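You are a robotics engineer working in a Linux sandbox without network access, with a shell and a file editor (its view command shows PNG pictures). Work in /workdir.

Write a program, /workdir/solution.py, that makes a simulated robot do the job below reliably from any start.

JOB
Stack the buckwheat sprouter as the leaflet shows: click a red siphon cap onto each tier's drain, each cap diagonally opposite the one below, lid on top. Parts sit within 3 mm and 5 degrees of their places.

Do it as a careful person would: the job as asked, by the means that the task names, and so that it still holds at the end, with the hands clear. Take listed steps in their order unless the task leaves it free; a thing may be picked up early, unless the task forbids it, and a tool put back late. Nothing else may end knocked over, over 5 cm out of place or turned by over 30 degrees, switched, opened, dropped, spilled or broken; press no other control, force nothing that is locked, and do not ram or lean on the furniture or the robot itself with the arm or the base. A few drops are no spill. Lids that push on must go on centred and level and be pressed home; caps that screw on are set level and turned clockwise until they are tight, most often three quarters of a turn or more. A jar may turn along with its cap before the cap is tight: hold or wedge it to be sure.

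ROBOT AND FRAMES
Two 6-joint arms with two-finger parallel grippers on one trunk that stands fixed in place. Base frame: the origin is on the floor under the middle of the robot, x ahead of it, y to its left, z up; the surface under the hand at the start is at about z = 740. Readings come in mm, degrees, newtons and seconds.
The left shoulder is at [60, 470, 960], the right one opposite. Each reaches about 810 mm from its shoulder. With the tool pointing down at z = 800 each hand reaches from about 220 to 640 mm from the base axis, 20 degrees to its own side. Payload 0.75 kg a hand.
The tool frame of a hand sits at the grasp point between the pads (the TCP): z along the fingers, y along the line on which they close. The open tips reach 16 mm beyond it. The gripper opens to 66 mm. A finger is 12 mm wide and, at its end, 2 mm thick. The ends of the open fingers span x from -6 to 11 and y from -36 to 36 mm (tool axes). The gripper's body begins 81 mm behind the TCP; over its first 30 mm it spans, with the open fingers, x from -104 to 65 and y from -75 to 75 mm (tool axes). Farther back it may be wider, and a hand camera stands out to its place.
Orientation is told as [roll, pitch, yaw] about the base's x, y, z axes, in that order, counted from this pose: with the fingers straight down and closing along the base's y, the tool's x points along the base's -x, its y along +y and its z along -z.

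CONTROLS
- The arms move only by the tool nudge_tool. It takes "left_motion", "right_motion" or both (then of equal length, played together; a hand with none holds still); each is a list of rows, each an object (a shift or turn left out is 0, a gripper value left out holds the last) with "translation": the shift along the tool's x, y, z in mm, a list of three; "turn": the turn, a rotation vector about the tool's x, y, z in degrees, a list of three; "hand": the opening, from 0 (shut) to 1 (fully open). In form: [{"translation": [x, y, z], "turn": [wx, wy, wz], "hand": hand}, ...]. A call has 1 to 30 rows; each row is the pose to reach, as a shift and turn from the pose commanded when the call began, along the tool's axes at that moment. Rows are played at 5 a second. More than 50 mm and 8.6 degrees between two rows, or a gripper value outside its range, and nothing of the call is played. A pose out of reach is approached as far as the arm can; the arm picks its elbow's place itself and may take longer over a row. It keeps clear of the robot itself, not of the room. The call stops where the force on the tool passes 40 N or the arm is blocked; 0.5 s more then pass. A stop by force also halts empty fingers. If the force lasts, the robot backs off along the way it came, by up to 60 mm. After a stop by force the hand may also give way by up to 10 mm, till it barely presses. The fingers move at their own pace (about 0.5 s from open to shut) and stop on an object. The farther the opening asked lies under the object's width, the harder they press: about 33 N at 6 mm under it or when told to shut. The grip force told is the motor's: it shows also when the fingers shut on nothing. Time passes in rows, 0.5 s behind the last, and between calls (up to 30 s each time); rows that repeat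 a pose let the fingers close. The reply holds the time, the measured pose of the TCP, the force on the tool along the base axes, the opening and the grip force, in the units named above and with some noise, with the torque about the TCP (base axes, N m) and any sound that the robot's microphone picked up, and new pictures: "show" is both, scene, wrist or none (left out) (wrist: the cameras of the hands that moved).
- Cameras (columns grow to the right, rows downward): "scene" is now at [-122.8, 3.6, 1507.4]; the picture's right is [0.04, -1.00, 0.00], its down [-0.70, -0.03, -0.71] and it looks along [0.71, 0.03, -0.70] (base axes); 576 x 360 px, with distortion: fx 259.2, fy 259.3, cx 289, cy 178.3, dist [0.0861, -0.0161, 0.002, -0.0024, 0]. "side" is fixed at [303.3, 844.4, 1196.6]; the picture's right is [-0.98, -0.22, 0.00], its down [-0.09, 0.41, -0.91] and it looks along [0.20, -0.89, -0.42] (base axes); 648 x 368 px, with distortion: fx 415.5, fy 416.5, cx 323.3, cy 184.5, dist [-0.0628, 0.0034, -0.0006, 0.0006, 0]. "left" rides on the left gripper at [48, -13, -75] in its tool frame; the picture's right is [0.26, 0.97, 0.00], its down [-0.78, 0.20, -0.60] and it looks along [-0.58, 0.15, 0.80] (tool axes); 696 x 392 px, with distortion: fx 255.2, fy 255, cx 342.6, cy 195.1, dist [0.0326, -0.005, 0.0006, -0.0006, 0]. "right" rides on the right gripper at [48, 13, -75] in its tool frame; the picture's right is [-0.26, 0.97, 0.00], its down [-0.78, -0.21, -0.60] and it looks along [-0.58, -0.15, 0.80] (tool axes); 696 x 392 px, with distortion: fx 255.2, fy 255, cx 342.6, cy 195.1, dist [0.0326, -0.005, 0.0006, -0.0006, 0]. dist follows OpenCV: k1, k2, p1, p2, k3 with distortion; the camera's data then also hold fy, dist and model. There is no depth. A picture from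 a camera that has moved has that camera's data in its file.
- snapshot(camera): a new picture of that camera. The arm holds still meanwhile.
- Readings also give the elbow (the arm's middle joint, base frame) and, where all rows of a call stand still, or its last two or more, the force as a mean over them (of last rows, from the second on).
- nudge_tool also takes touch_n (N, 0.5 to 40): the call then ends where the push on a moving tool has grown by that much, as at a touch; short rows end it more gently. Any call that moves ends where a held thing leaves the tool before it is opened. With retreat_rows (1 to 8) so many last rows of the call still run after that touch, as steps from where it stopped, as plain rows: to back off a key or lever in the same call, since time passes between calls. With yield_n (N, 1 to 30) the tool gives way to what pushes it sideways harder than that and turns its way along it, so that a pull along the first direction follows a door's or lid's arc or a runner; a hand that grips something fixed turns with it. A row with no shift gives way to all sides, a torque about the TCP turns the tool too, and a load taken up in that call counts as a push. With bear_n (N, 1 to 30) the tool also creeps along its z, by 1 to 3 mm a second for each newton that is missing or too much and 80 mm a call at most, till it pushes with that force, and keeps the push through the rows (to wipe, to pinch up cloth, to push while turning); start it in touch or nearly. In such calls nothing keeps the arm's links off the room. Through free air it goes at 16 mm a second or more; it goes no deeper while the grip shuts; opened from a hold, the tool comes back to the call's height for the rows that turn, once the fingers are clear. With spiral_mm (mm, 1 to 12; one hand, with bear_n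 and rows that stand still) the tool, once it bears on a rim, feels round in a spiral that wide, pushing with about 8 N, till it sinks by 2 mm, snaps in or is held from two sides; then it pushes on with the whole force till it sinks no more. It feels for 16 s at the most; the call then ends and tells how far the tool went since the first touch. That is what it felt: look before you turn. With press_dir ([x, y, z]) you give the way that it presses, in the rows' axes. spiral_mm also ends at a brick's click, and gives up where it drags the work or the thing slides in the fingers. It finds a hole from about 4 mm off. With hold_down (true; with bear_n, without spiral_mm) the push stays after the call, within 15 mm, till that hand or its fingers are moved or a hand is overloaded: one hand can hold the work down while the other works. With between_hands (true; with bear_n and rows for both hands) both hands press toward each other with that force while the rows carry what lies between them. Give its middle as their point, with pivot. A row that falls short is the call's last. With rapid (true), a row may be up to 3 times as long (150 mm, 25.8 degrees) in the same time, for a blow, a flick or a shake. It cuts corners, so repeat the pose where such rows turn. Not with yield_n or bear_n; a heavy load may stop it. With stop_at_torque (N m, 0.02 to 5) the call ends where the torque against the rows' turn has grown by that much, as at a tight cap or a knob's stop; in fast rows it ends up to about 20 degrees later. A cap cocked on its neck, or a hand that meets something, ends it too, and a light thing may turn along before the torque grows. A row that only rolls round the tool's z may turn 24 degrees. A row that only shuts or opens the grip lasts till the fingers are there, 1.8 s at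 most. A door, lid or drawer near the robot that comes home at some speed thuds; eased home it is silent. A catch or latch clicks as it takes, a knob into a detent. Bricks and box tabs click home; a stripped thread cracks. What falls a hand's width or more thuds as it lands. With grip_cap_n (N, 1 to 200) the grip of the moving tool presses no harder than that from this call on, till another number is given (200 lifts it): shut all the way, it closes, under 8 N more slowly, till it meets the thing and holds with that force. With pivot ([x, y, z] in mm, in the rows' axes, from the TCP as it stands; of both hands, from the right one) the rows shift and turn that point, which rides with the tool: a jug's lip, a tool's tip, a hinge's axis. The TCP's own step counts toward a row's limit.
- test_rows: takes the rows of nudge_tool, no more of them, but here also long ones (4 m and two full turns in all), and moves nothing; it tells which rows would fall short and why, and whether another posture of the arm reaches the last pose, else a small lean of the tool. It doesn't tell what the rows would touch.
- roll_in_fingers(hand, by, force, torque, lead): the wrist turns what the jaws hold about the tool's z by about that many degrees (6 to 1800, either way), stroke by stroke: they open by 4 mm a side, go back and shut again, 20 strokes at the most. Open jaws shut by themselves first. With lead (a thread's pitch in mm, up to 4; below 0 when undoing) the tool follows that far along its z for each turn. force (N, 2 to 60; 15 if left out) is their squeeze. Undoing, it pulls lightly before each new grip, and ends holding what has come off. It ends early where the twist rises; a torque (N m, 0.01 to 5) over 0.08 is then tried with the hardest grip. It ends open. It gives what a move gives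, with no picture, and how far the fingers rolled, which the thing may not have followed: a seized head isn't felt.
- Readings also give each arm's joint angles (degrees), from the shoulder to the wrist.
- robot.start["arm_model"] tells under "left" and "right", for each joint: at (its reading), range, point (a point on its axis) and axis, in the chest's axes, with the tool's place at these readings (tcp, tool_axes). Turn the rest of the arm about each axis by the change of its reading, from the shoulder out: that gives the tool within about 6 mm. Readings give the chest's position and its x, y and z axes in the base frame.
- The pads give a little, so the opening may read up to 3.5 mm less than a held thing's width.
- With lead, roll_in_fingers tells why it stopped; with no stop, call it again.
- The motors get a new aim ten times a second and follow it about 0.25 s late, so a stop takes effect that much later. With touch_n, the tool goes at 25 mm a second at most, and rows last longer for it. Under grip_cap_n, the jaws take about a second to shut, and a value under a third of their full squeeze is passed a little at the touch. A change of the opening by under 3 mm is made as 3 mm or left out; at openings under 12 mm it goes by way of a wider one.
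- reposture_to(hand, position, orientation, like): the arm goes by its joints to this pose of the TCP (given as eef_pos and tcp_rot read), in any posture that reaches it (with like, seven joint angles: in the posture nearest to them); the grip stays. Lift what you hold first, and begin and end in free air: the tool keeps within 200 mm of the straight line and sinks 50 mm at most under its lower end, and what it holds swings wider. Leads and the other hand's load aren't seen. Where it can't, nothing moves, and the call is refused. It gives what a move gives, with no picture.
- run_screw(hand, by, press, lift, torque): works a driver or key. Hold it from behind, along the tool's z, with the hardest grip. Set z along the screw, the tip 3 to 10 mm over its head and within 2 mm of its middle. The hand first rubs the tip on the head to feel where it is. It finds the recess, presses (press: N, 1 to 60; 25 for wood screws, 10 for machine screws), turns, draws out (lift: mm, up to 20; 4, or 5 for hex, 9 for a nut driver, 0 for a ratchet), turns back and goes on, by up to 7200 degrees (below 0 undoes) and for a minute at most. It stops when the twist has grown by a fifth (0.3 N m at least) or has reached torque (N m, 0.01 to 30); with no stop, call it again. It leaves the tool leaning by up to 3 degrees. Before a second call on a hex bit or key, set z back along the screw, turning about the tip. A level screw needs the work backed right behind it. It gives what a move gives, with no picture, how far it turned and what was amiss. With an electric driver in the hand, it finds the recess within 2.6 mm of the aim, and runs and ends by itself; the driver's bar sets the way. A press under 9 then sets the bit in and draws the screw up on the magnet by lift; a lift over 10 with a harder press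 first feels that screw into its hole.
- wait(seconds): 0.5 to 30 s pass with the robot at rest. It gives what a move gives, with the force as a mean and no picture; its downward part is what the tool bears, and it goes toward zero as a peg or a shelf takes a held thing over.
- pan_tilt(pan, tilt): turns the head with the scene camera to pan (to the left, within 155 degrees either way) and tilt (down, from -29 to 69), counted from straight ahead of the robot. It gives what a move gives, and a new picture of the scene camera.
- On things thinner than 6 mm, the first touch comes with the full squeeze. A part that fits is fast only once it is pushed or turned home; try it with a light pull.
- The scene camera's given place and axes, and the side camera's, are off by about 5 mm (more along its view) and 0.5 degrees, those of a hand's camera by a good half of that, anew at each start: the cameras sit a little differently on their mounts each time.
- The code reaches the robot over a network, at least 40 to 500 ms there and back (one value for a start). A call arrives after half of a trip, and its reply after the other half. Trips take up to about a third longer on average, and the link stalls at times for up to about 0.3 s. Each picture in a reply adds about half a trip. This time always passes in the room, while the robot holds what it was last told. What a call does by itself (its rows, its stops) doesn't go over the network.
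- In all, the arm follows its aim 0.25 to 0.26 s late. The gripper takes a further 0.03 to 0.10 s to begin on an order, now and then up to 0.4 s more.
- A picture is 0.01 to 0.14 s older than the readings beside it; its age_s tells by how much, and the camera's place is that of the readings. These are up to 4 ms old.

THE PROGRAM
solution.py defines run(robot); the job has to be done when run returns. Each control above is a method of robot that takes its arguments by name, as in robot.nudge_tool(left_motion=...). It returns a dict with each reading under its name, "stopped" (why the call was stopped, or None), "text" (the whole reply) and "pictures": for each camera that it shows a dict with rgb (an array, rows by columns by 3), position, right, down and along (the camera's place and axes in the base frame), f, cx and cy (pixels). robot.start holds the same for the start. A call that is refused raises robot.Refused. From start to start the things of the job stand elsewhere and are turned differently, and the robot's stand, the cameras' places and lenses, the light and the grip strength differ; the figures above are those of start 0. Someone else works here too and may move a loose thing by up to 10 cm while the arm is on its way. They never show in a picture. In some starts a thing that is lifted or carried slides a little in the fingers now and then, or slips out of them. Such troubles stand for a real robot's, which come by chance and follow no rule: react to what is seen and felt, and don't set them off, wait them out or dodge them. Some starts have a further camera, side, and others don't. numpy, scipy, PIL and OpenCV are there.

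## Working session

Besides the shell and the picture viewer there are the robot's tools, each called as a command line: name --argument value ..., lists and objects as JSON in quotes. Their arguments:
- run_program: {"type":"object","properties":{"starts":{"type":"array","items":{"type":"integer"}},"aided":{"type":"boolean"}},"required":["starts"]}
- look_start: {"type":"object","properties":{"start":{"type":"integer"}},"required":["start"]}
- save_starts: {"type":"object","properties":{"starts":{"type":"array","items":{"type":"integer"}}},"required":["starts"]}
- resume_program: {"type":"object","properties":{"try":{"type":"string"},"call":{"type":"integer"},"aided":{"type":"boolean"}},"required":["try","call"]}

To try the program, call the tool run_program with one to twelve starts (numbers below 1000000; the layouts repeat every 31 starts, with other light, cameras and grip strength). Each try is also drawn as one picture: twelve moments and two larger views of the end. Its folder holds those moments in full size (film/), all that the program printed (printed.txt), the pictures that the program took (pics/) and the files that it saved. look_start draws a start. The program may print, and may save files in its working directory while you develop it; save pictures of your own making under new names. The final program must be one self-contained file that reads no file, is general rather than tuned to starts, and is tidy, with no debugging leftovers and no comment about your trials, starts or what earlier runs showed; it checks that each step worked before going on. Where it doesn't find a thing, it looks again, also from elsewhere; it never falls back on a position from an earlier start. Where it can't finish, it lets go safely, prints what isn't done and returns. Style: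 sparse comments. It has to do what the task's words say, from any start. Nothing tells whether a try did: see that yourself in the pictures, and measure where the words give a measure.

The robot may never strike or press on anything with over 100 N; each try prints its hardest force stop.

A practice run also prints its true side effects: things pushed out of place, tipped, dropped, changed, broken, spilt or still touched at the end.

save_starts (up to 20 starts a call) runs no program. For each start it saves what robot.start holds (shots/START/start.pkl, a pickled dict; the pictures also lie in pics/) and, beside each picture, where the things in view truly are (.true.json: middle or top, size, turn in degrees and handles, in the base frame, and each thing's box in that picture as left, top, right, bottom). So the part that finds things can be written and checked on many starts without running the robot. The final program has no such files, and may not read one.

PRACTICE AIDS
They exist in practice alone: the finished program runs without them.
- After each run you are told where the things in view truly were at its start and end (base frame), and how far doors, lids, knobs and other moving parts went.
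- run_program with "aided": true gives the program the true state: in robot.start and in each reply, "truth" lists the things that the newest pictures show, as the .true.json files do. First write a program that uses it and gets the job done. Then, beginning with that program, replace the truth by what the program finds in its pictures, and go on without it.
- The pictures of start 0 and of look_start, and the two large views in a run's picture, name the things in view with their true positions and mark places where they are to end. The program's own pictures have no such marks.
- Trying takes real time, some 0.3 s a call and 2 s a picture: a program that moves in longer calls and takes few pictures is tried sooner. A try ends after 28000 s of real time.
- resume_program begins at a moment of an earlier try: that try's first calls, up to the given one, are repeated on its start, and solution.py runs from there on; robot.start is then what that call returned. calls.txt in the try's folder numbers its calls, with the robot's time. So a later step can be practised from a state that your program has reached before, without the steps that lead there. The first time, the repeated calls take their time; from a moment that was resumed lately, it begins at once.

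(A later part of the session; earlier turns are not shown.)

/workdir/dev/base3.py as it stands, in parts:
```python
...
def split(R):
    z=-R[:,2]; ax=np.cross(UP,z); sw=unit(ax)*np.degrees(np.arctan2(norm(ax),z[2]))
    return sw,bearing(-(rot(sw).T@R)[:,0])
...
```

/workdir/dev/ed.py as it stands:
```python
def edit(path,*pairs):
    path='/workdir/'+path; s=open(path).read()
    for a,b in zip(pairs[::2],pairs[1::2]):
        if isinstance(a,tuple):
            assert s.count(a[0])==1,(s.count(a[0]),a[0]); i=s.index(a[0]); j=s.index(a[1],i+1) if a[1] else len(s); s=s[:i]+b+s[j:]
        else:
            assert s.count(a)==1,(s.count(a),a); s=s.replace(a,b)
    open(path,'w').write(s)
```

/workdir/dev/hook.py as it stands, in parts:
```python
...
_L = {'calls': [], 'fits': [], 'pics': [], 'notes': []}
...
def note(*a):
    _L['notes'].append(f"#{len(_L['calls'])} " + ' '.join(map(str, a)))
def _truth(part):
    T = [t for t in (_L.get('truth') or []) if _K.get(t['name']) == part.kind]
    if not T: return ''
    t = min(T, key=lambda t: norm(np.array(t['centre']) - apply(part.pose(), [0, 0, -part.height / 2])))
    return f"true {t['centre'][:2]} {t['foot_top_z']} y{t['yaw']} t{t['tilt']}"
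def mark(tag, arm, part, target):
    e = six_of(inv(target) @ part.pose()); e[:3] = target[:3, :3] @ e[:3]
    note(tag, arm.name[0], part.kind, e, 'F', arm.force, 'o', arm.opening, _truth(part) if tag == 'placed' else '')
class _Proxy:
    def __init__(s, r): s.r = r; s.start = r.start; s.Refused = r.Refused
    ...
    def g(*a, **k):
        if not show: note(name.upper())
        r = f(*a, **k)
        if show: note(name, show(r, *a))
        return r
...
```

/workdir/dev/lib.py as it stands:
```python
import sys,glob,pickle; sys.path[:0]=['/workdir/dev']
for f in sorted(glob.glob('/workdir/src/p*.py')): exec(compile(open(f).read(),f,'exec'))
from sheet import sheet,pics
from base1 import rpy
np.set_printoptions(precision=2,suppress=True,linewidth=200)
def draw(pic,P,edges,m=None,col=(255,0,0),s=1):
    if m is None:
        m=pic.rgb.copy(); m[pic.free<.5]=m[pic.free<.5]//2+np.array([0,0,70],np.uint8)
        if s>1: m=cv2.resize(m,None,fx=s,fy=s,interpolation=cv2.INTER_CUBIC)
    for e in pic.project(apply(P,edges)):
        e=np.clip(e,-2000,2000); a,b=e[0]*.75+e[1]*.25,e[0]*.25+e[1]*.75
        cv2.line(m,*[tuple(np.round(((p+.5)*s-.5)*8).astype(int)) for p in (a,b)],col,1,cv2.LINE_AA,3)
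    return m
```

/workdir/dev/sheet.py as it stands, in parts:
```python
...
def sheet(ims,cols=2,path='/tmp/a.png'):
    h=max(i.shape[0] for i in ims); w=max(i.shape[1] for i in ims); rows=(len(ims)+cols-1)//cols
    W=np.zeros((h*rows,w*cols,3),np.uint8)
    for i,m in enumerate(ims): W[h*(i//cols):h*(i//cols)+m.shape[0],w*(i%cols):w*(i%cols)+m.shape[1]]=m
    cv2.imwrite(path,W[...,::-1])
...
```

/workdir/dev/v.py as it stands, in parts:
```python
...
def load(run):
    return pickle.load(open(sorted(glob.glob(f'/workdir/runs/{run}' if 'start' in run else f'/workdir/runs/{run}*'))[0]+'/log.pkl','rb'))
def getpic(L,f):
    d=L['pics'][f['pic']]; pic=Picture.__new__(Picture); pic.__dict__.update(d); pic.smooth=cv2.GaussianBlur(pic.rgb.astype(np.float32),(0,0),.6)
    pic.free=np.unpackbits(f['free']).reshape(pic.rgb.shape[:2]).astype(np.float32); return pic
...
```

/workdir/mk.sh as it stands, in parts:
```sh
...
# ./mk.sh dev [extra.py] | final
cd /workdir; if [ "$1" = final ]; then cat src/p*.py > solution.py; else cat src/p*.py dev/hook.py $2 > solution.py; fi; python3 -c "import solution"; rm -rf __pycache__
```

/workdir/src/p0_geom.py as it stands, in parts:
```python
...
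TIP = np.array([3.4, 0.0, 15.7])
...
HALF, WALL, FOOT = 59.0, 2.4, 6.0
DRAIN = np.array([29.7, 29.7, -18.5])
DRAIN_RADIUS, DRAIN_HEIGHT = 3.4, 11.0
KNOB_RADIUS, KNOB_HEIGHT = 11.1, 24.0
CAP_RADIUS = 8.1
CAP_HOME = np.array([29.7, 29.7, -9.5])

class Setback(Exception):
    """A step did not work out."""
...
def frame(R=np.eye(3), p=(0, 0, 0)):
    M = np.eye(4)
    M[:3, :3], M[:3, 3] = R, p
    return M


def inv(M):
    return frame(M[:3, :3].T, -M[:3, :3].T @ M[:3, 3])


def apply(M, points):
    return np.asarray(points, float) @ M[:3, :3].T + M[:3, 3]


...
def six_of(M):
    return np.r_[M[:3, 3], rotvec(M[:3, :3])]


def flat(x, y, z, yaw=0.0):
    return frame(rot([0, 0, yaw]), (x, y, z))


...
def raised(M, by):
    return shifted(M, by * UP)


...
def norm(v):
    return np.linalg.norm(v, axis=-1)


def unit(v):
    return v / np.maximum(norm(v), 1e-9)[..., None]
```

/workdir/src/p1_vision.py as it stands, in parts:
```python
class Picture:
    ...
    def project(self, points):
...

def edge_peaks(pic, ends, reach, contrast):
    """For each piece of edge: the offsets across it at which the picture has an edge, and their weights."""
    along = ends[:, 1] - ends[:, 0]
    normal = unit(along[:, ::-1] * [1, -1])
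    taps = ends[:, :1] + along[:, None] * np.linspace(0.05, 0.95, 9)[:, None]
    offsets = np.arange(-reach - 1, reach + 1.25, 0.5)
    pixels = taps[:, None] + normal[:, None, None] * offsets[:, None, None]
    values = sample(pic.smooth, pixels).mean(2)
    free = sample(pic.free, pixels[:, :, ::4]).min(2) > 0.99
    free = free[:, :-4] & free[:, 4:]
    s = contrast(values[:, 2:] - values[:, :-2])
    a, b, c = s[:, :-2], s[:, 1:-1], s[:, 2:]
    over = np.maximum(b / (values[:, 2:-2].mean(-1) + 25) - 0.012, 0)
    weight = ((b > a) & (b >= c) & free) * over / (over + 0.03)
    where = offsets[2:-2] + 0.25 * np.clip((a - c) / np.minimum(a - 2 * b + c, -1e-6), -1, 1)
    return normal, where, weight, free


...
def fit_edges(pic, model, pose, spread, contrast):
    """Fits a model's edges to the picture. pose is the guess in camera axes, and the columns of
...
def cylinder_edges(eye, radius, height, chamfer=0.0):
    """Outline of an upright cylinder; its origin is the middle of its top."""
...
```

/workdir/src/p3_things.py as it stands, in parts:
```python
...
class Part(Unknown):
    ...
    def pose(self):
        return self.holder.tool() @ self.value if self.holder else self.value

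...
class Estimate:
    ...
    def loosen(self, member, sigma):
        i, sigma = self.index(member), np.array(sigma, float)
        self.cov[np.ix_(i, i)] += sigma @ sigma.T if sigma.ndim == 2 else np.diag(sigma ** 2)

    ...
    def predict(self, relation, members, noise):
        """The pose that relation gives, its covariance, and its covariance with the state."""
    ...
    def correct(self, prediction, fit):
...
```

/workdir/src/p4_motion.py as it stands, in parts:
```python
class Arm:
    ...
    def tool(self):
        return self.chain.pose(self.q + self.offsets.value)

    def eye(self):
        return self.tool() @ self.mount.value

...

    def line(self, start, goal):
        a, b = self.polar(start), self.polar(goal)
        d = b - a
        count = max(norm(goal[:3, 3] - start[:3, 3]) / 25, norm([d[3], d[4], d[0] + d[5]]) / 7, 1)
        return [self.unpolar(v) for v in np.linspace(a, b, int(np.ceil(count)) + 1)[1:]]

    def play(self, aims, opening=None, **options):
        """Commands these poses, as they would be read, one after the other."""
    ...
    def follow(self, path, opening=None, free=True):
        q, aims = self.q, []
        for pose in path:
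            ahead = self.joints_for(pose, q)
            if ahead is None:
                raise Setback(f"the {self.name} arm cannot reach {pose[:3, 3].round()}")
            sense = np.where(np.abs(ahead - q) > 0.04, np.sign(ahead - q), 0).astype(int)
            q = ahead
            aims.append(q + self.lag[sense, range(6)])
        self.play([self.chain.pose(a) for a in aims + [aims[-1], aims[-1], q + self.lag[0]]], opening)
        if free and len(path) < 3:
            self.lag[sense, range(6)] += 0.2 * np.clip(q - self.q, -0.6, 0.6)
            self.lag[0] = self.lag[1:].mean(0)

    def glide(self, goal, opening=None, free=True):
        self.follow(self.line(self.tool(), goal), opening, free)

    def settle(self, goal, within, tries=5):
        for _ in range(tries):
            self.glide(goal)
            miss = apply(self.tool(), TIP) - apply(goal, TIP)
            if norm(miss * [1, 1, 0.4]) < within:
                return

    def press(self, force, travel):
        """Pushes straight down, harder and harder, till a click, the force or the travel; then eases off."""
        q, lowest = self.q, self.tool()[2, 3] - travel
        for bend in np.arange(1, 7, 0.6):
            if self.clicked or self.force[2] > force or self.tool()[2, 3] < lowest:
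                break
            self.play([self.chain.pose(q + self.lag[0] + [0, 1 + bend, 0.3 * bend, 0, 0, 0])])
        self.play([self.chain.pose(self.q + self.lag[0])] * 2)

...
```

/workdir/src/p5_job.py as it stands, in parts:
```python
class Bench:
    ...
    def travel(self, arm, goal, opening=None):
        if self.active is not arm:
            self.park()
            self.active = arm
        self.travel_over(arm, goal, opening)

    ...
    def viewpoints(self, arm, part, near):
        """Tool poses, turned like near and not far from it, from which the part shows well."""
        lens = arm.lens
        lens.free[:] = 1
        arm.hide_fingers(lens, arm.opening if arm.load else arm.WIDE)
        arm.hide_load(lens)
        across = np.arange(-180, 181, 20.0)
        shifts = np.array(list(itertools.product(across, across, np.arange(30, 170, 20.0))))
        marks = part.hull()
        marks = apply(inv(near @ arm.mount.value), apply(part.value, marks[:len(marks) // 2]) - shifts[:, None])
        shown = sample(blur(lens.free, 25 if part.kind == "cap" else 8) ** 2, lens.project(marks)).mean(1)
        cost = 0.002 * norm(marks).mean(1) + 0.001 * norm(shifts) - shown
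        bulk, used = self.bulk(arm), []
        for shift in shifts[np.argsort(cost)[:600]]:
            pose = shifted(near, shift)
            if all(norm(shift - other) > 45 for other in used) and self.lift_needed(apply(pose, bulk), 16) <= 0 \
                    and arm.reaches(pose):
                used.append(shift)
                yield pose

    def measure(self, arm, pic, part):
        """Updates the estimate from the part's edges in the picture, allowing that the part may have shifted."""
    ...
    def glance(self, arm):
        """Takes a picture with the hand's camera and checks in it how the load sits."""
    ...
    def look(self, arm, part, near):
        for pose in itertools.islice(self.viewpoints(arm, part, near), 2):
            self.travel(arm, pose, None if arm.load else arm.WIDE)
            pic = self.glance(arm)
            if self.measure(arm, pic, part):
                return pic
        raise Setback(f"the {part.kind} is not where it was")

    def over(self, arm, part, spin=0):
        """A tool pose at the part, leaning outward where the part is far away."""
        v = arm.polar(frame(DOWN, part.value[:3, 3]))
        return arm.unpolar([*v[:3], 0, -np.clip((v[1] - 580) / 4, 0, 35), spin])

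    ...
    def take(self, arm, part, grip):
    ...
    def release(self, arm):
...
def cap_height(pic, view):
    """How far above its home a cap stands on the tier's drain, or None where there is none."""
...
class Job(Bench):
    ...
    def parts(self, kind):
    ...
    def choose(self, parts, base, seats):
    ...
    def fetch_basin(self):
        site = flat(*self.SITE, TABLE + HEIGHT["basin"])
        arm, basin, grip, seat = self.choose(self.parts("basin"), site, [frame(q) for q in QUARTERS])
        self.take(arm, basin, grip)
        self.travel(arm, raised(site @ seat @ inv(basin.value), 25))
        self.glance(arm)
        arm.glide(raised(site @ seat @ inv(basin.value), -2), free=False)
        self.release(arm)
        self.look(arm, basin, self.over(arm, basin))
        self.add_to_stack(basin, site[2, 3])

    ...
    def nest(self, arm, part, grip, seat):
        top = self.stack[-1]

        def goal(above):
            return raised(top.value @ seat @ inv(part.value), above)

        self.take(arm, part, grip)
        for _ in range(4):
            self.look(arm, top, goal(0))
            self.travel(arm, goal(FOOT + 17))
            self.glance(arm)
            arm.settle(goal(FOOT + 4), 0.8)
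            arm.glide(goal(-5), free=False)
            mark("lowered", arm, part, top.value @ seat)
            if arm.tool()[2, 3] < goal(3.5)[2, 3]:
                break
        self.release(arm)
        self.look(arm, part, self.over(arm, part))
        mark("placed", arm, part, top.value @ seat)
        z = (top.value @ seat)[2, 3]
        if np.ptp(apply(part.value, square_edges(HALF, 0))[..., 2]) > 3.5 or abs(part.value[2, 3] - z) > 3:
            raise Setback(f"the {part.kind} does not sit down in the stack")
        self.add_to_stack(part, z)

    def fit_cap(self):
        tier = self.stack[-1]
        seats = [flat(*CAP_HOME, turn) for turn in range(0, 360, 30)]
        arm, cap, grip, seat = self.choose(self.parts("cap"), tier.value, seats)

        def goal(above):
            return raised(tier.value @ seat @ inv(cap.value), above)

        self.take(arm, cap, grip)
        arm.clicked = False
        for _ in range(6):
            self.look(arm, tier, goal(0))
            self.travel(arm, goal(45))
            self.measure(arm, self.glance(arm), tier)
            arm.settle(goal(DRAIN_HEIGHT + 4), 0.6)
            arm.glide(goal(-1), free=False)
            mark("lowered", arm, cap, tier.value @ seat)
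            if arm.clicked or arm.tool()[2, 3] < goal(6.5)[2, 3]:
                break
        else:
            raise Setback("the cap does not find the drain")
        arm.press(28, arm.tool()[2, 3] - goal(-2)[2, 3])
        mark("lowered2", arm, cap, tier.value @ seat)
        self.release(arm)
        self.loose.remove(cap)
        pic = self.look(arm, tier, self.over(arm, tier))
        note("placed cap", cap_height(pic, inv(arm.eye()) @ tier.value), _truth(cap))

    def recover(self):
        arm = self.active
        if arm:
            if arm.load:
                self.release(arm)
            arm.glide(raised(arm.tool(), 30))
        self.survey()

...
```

View /tmp/a.png

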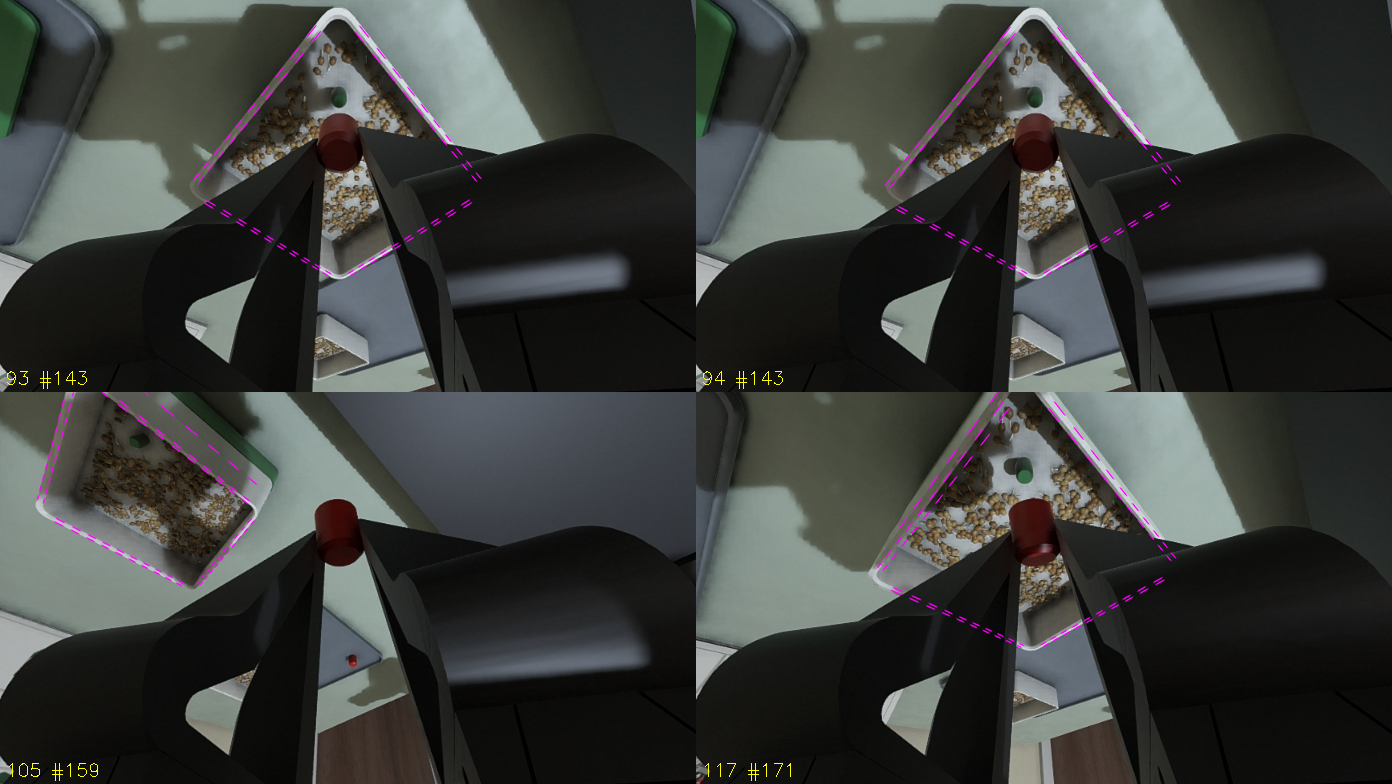

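```bash
cd /workdir/dev && cat > dr.py <<'E'
from v import *
import json,collections
c=collections.Counter()
for f in glob.glob('/workdir/shots/*/pics/*scene*.true.json')+glob.glob('/workdir/shots/*/*scene*.true.json'):
    d=json.load(open(f)); d=d['things'] if isinstance(d,dict) else d
    for t in d:
        if t['name'].startswith(('sprout','siph')): c[t['name'],str(t.get('size'))]+=1
print(sorted(c.items())[:14])
def drain_c(slope): return slope @ [-0.6,0.6,0] - 0.25*slope.mean(-1)
ims=[]
for run in sorted(glob.glob('/workdir/runs/014*')):
    L=load(run.split('/')[-1]); done=set()
    held={f['pic'] for f in L['fits'] if f['kind']=='cap' and f['held']}
    for i,f in enumerate(L['fits']):
        if f['kind']=='tier' and f['pic'] in held and f['pic'] not in done:
            done.add(f['pic']); pic=getpic(L,f); g=f['pose']@frame(p=DRAIN)
            m=lambda eye: cylinder_edges(eye,DRAIN_RADIUS,DRAIN_HEIGHT,1.0)
            r=fit_edges(pic,m,g,np.diag([2,2,1,.3,.3,0]),drain_c)
            print(run[-6:],i,f['call'],round(r.support,2),round(r.seen,2),six_of(inv(g)@r.pose)[:3],norm(g[:3,3]).round())
            c=pic.project(r.pose[:3,3]); s=6
            im=draw(pic,r.pose,m(inv(r.pose)[:3,3]),cv2.resize(pic.rgb,None,fx=s,fy=s,interpolation=cv2.INTER_CUBIC),(255,255,0),s)
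            if len(ims)<24: ims.append(cv2.getRectSubPix(im,(200,200),tuple(map(float,c*s))))
sheet(ims,6)
E
python3 dr.py
```

```text
[(('siphon cap', '[16.0, 15.0, 19.0]'), 93), (('sprouter drip basin', '[118.0, 118.0, 36.0]'), 31), (('sprouter fittings tray', '[260.0, 300.0, 11.0]'), 27), (('sprouter lid', '[118.0, 118.0, 33.0]'), 31), (('sprouter parts tray', '[260.0, 300.0, 11.0]'), 28), (('sprouting tier', '[118.0, 118.0, 38.0]'), 93)]
start0 56 94 0.46 1.0 [-0.94  1.36  0.34] 174.0
start0 60 96 0.48 0.82 [ 0.97  0.19 -0.02] 137.0
start0 64 104 0.45 1.0 [0.54 0.78 0.23] 178.0
start0 68 106 0.35 1.0 [ 1.01 -0.16 -0.02] 138.0
start0 95 159 0.38 1.0 [ 0.6  -0.27  0.21] 239.0
start0 99 161 0.4 1.0 [0.46 0.33 0.08] 141.0
start0 126 212 0.38 1.0 [0.26 0.04 0.2 ] 159.0
start0 130 214 0.42 1.0 [-0.29  0.35  0.16] 144.0
start1 58 91 0.75 0.18 [0.58 0.95 0.03] 154.0
start1 62 93 0.46 0.77 [-0.52  1.33  0.02] 137.0
start1 89 141 0.37 0.95 [0.82 0.12 0.13] 141.0
start1 93 143 0.36 1.0 [ 1.47  0.7  -0.01] 138.0
start1 97 149 0.46 0.82 [ 1.49  0.66 -0.04] 141.0
start1 101 151 0.39 1.0 [-0.15 -0.73  0.29] 132.0
start1 105 159 0.38 1.0 [-0.53  0.76  0.25] 259.0
start1 109 161 0.4 1.0 [0.43 0.06 0.14] 128.0
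start1 113 169 0.4 1.0 [-0.64  0.92  0.27] 246.0
start1 117 171 0.37 1.0 [ 0.    1.94 -0.02] 128.0
start1 144 222 0.72 0.41 [-0.58  0.65 -0.09] 154.0
start1 148 224 0.51 0.73 [-0.51  0.51  0.05] 140.0
start2 56 91 0.42 1.0 [-0.53  0.52  0.01] 268.0
start2 60 93 0.36 1.0 [-0.99  0.09  0.07] 137.0
start2 87 137 0.42 1.0 [ 0.2  -0.82  0.21] 139.0
start2 91 139 0.46 0.68 [0.63 0.11 0.01] 135.0
start2 118 186 0.4 1.0 [1.25 1.33 0.56] 258.0
start2 122 188 0.38 1.0 [-0.9   0.39  0.06] 137.0
start5 56 94 0.43 1.0 [-0.56  0.16 -0.03] 272.0
start5 60 96 0.61 0.59 [-0.52  0.08  0.06] 135.0
start5 87 150 0.5 1.0 [-0.45  0.12  0.05] 145.0
start5 91 152 0.4 0.91 [ 1.38  0.22 -0.03] 144.0
start5 118 207 0.72 0.45 [0.51 0.36 0.07] 154.0
start5 122 209 0.55 0.73 [-0.33  0.49  0.06] 142.0
```

View /tmp/a.png

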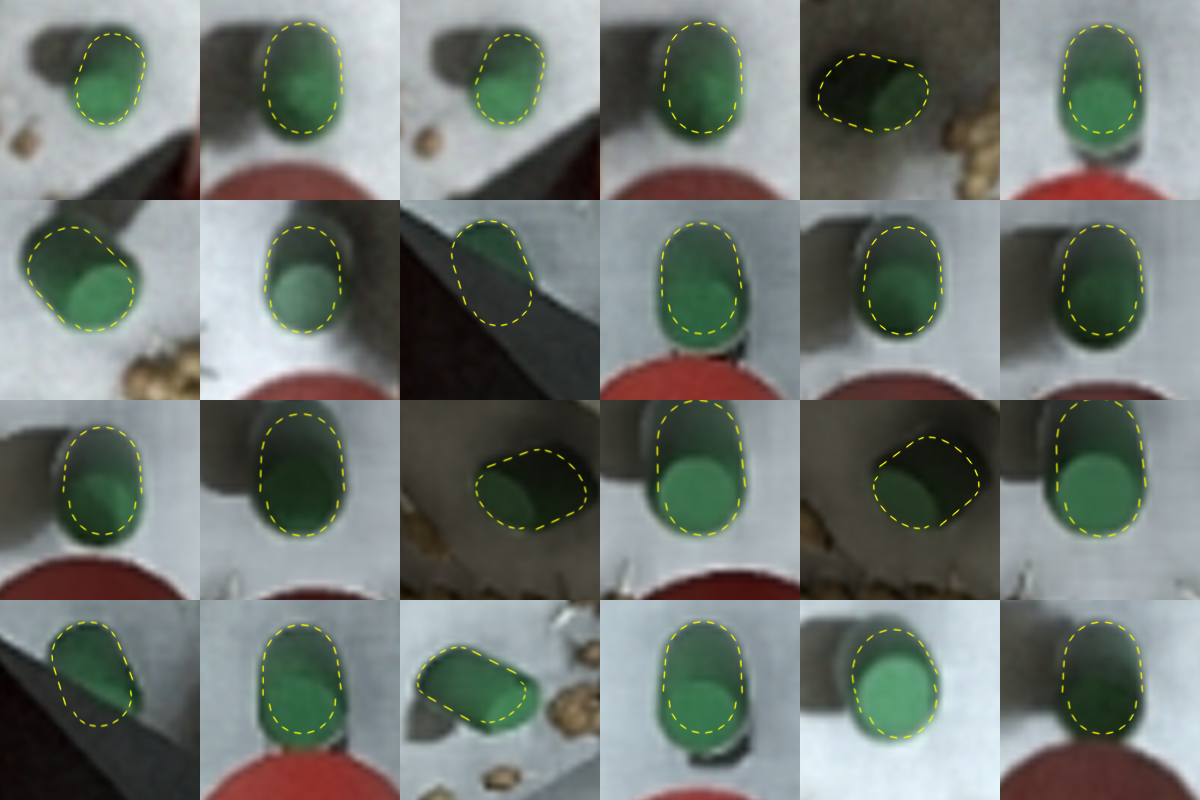

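```bash
cd /workdir/dev && cat > dr2.py <<'E'
from v import *
def drain_c(slope): return slope @ [-0.6,0.6,0] - 0.5*slope.mean(-1)
D=[]
for run in sorted(glob.glob('/workdir/runs/014*')):
    L=load(run.split('/')[-1]); done=set()
    held={f['pic'] for f in L['fits'] if f['kind']=='cap' and f['held']}
    for i,f in enumerate(L['fits']):
        if f['kind']=='tier' and f['pic'] in held and f['pic'] not in done:
            done.add(f['pic']); D.append((run[-6:],i,getpic(L,f),f['pose']))
def ev(r,h,c,z,show=False):
    S=[];E=[]
    for run,i,pic,P in D:
        g=P@frame(p=[30,30,z]); m=lambda eye: cylinder_edges(eye,r,h,c)
        f=fit_edges(pic,m,g,np.diag([2,2,1,.3,.3,0]),drain_c); S.append(f.support); E.append(six_of(inv(g)@f.pose)[:3])
        if show: print(run,i,round(f.support,2),round(f.seen,2),E[-1][:2],unit(inv(g)[:3,3]),end='\n')
    print(r,h,c,z,np.mean(S).round(3),np.mean(E,0),np.std(E,0))
for r in (3.8,4,4.2):
    for h in (11,12.5,14): ev(r,h,1,-29.5+h)
E
python3 dr2.py
```

```text
3.8 11 1 -18.5 0.643 [-0.06  0.09  0.09] [0.47 0.55 0.13]
3.8 12.5 1 -17.0 0.7 [ 0.    0.16 -0.01] [0.5  0.58 0.07]
3.8 14 1 -15.5 0.675 [ 0.04  0.21 -0.16] [0.58 0.62 0.14]
4 11 1 -18.5 0.653 [0.   0.09 0.02] [0.41 0.6  0.1 ]
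4 12.5 1 -17.0 0.67 [ 0.04  0.14 -0.12] [0.45 0.62 0.1 ]
4 14 1 -15.5 0.609 [ 0.1   0.19 -0.2 ] [0.5  0.66 0.18]
4.2 11 1 -18.5 0.623 [ 0.04  0.1  -0.05] [0.41 0.66 0.1 ]
4.2 12.5 1 -17.0 0.594 [ 0.08  0.16 -0.19] [0.42 0.69 0.16]
4.2 14 1 -15.5 0.53 [ 0.16  0.28 -0.14] [0.51 0.84 0.16]
```

```bash
cd /workdir/dev && sed -i '/^for r in (3.8/,$d' dr2.py && cat >> dr2.py <<'E'
if __name__=='__main__':
  for r in (3.75,3.9):
    for h in (12,13):
      for c in (1,1.8): ev(r,h,c,-29.5+h)
  ev(3.85,12.5,1.2,-17,True)
E
python3 dr2.py
```

```text
3.75 12 1 -17.5 0.68 [-0.02  0.14  0.06] [0.5  0.56 0.1 ]
3.75 12 1.8 -17.5 0.605 [-0.12  0.06  0.11] [0.49 0.57 0.12]
3.75 13 1 -16.5 0.702 [ 0.01  0.18 -0.04] [0.55 0.58 0.08]
3.75 13 1.8 -16.5 0.654 [-0.06  0.1   0.07] [0.49 0.56 0.1 ]
3.9 12 1 -17.5 0.686 [ 0.01  0.13 -0.02] [0.45 0.58 0.07]
3.9 12 1.8 -17.5 0.625 [-0.08  0.03  0.06] [0.44 0.58 0.12]
3.9 13 1 -16.5 0.683 [ 0.03  0.16 -0.12] [0.49 0.61 0.1 ]
3.9 13 1.8 -16.5 0.661 [-0.02  0.09 -0.  ] [0.45 0.58 0.07]
start0 56 0.71 1.0 [-0.69  0.71] [ 0.18 -0.41  0.89]
start0 60 0.57 0.77 [0.58 0.38] [ 0.23 -0.24  0.94]
start0 64 0.7 1.0 [0.65 0.25] [ 0.19 -0.42  0.89]
start0 68 0.6 0.82 [0.66 0.01] [ 0.23 -0.25  0.94]
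start0 95 0.71 1.0 [-0.11  0.28] [-0.28  0.47  0.83]
start0 99 0.7 0.82 [-0.2  -0.35] [0.22 0.23 0.95]
start0 126 0.72 1.0 [-0.24  0.58] [-0.28  0.41  0.87]
start0 130 0.56 1.0 [-0.19  0.34] [0.09 0.3  0.95]
start1 58 0.84 0.14 [0.35 0.19] [-0.48  0.19  0.86]
start1 62 0.76 0.68 [-0.34  0.74] [-0.26  0.21  0.94]
start1 89 0.63 0.91 [0.55 0.17] [0.21 0.2  0.96]
start1 93 0.66 0.91 [0.66 0.2 ] [0.21 0.2  0.96]
start1 97 0.6 0.73 [0.72 0.21] [0.21 0.2  0.96]
start1 101 0.64 1.0 [-0.03 -0.35] [0.23 0.24 0.94]
start1 105 0.72 1.0 [ 0.3  -0.02] [ 0.52 -0.26  0.82]
start1 109 0.62 1.0 [0.5 0.6] [0.28 0.31 0.91]
start1 113 0.64 1.0 [0.19 0.29] [ 0.54 -0.16  0.82]
start1 117 0.64 1.0 [0.07 2.57] [0.28 0.31 0.91]
start1 144 0.84 0.32 [-0.59 -0.11] [-0.47  0.18  0.86]
start1 148 0.78 0.68 [-0.38 -0.11] [-0.24  0.21  0.95]
start2 56 0.79 1.0 [-0.21  0.36] [-0.65 -0.24  0.72]
start2 60 0.72 1.0 [-0.92 -0.64] [-0.25  0.24  0.94]
start2 87 0.58 1.0 [-0.18 -0.59] [0.08 0.22 0.97]
start2 91 0.6 0.64 [-0.16 -0.4 ] [0.23 0.23 0.94]
start2 118 0.76 1.0 [-0.35  0.46] [-0.69 -0.25  0.68]
start2 122 0.71 1.0 [-0.9  -0.38] [-0.24  0.26  0.93]
start5 56 0.8 1.0 [-0.27  0.07] [-0.64 -0.24  0.73]
start5 60 0.81 0.5 [-0.38 -0.58] [-0.25  0.25  0.93]
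start5 87 0.38 1.0 [-0.19  0.18] [0.26 0.07 0.96]
start5 91 0.61 0.77 [ 0.65 -0.23] [0.25 0.22 0.94]
start5 118 0.83 0.41 [ 0.56 -0.39] [-0.48  0.2   0.86]
start5 122 0.82 0.64 [-0.19 -0.14] [-0.22  0.2   0.96]
3.85 12.5 1.2 -17 0.689 [-0.    0.13 -0.01] [0.47 0.58 0.07]
```

```bash
cd /workdir/dev && cat > /tmp/e.py <<'E'
from ed import edit
edit('src/p0_geom.py','DRAIN = np.array([29.7, 29.7, -18.5])','DRAIN = np.array([30.0, 30.0, -17.0])','3.4, 11.0','3.85, 12.5','CAP_HOME = np.array([29.7, 29.7, -9.5])','CAP_HOME = np.array([30.0, 30.0, -9.5])')
edit('src/p1_vision.py','def edge_peaks(','''def dark_green_inside(slope):
    return slope @ [-0.77, 0.43, -0.17]


def edge_peaks(''')
open('/workdir/src/p1_vision.py','a').write('''

def drain_edges(eye):
    return cylinder_edges(eye, DRAIN_RADIUS, DRAIN_HEIGHT, 1.0)
''')
edit('src/p4_motion.py','def line(self, start, goal):','def line(self, start, goal, pace=25):','start[:3, 3]) / 25, norm','start[:3, 3]) / pace, norm',
'np.abs(ahead - q) > 0.04,','np.abs(ahead - q) > 0.04 / len(path),',
'''    def glide(self, goal, opening=None, free=True):
        self.follow(self.line(self.tool(), goal), opening, free)
''','''    def glide(self, goal, opening=None):
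        self.follow(self.line(self.tool(), goal), opening)

    def lower(self, goal):
        """Moves slowly, so that the joints keep in step and any touch is gentle."""
        self.follow(self.line(self.tool(), goal, 2), free=False)
''',
('        for bend in np.arange','        self.play([self.chain.pose(self.q + self.lag[0])] * 2)'),'''        for bend in np.arange(1, 7, 0.45):
            if self.clicked or norm(self.force) > force or self.tool()[2, 3] < lowest:
                break
            self.play([self.chain.pose(q + self.lag[0] + [0, 1 + bend, 0.3 * bend, 0, 0, 0])])
''')
edit('src/p5_job.py','arm.glide(raised(site @ seat @ inv(basin.value), -2), free=False)','arm.lower(raised(site @ seat @ inv(basin.value), -2))',
'arm.glide(goal(-5), free=False)','arm.lower(goal(-2))',
'cost = 0.002 * norm(marks).mean(1) + 0.001 * norm(shifts) - shown','cost = 0.002 * norm(marks).mean(1) + 0.001 * norm(shifts) - 1.3 * shown',
('    def fit_cap(self):','    def recover(self):'),'''    def sight_drain(self, arm, tier):
        pic = self.glance(arm)
        self.measure(arm, pic, tier)
        self.estimate.loosen(tier, [1.5, 1.5, 0, 0, 0, 0])
        guess = self.estimate.predict(lambda: inv(arm.eye()) @ tier.value @ frame(p=DRAIN),
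                                      [arm.offsets, arm.mount, tier], np.full(6, 0.1))
        fit = fit_edges(pic, drain_edges, guess[0], np.linalg.cholesky(guess[1]), dark_green_inside)
        if fit.support > 0.35 and fit.seen > 0.4:
            self.estimate.correct(guess, fit)

    def fit_cap(self):
        tier = self.stack[-1]
        seats = [flat(*CAP_HOME, turn) for turn in range(0, 360, 30)]
        arm, cap, grip, seat = self.choose(self.parts("cap"), tier.value, seats)

        def goal(above):
            return raised(tier.value @ seat @ inv(cap.value), above)

        def sinks_to(above, within):
            arm.lower(goal(above))
            mark("lowered", arm, cap, tier.value @ seat)
            return arm.clicked or arm.tool()[2, 3] < goal(above + within)[2, 3]

        self.take(arm, cap, grip)
        arm.clicked = False
        for _ in range(6):
            self.look(arm, tier, goal(0))
            self.travel(arm, goal(52))
            self.sight_drain(arm, tier)
            arm.settle(goal(DRAIN_HEIGHT + 4), 0.6)
            if sinks_to(5, 4) and sinks_to(0, 6):
                break
        else:
            raise Setback("the cap does not find the drain")
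        arm.press(28, arm.tool()[2, 3] - goal(-3)[2, 3])
        mark("lowered2", arm, cap, tier.value @ seat)
        self.release(arm)
        self.loose.remove(cap)
        pic = self.look(arm, tier, self.over(arm, tier))
        note("placed cap", cap_height(pic, inv(arm.eye()) @ tier.value), _truth(cap))
        for _ in range(2):
            if not arm.clicked:
                self.push_cap(arm, tier)

    def push_cap(self, arm, tier):
        note("SETBACK push")
        R = self.over(arm, tier)[:3, :3]
        on_cap = frame(R, apply(tier.value, CAP_HOME) - R @ TIP)
        self.travel(arm, raised(on_cap, 30), 0)
        arm.settle(raised(on_cap, 8), 1)
        arm.lower(on_cap)
        arm.press(35, 5)
        arm.glide(raised(on_cap, 30))
        self.look(arm, tier, self.over(arm, tier))

''')
edit('dev/hook.py',"def mark(tag, arm, part, target):\n    e = six_of(inv(target) @ part.pose()); e[:3] = target[:3, :3] @ e[:3]\n    note(tag, arm.name[0], part.kind, e, 'F', arm.force, 'o', arm.opening, _truth(part) if tag == 'placed' else '')",
"def mark(tag, arm, part, target):\n    e = six_of(inv(target) @ part.pose()); e[:3] = target[:3, :3] @ e[:3]\n    _L.setdefault('marks', []).append((tag, arm.name, part.kind, e, len(_L['calls'])))\n    note(tag, arm.name[0], part.kind, e, 'F', arm.force, 'o', arm.opening, _truth(part) if tag == 'placed' else '')")
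E
PYTHONPATH=. python3 /tmp/e.py && cd .. && ./mk.sh dev && cat > dev/st.py <<'E'
from v import *
for run in sorted(glob.glob(f'/workdir/runs/{sys.argv[1]}*')):
    L=load(run.split('/')[-1]); s=''
    for tag,a,k,e,c in L.get('marks',[]):
        if tag=='lowered': s+=f" {k[0]}{e[2]:.0f}"
        if tag in('placed','lowered2'): s+=' |'
    print(run.split('/')[-1][4:],s,'snaps',sum('snap' in n for n in L['notes']))
    for n in L['notes']:
        if 'SETBACK' in n or 'Error' in n or ('heard' in n and 'snap' not in n) or 'PRINT' in n: print('    ',n.replace('; the commanded pose is now the measured one','')[-130:] if 'Error' in n else n.replace('; the commanded pose is now the measured one','')[:130])
E
```

```text
(no output)
```

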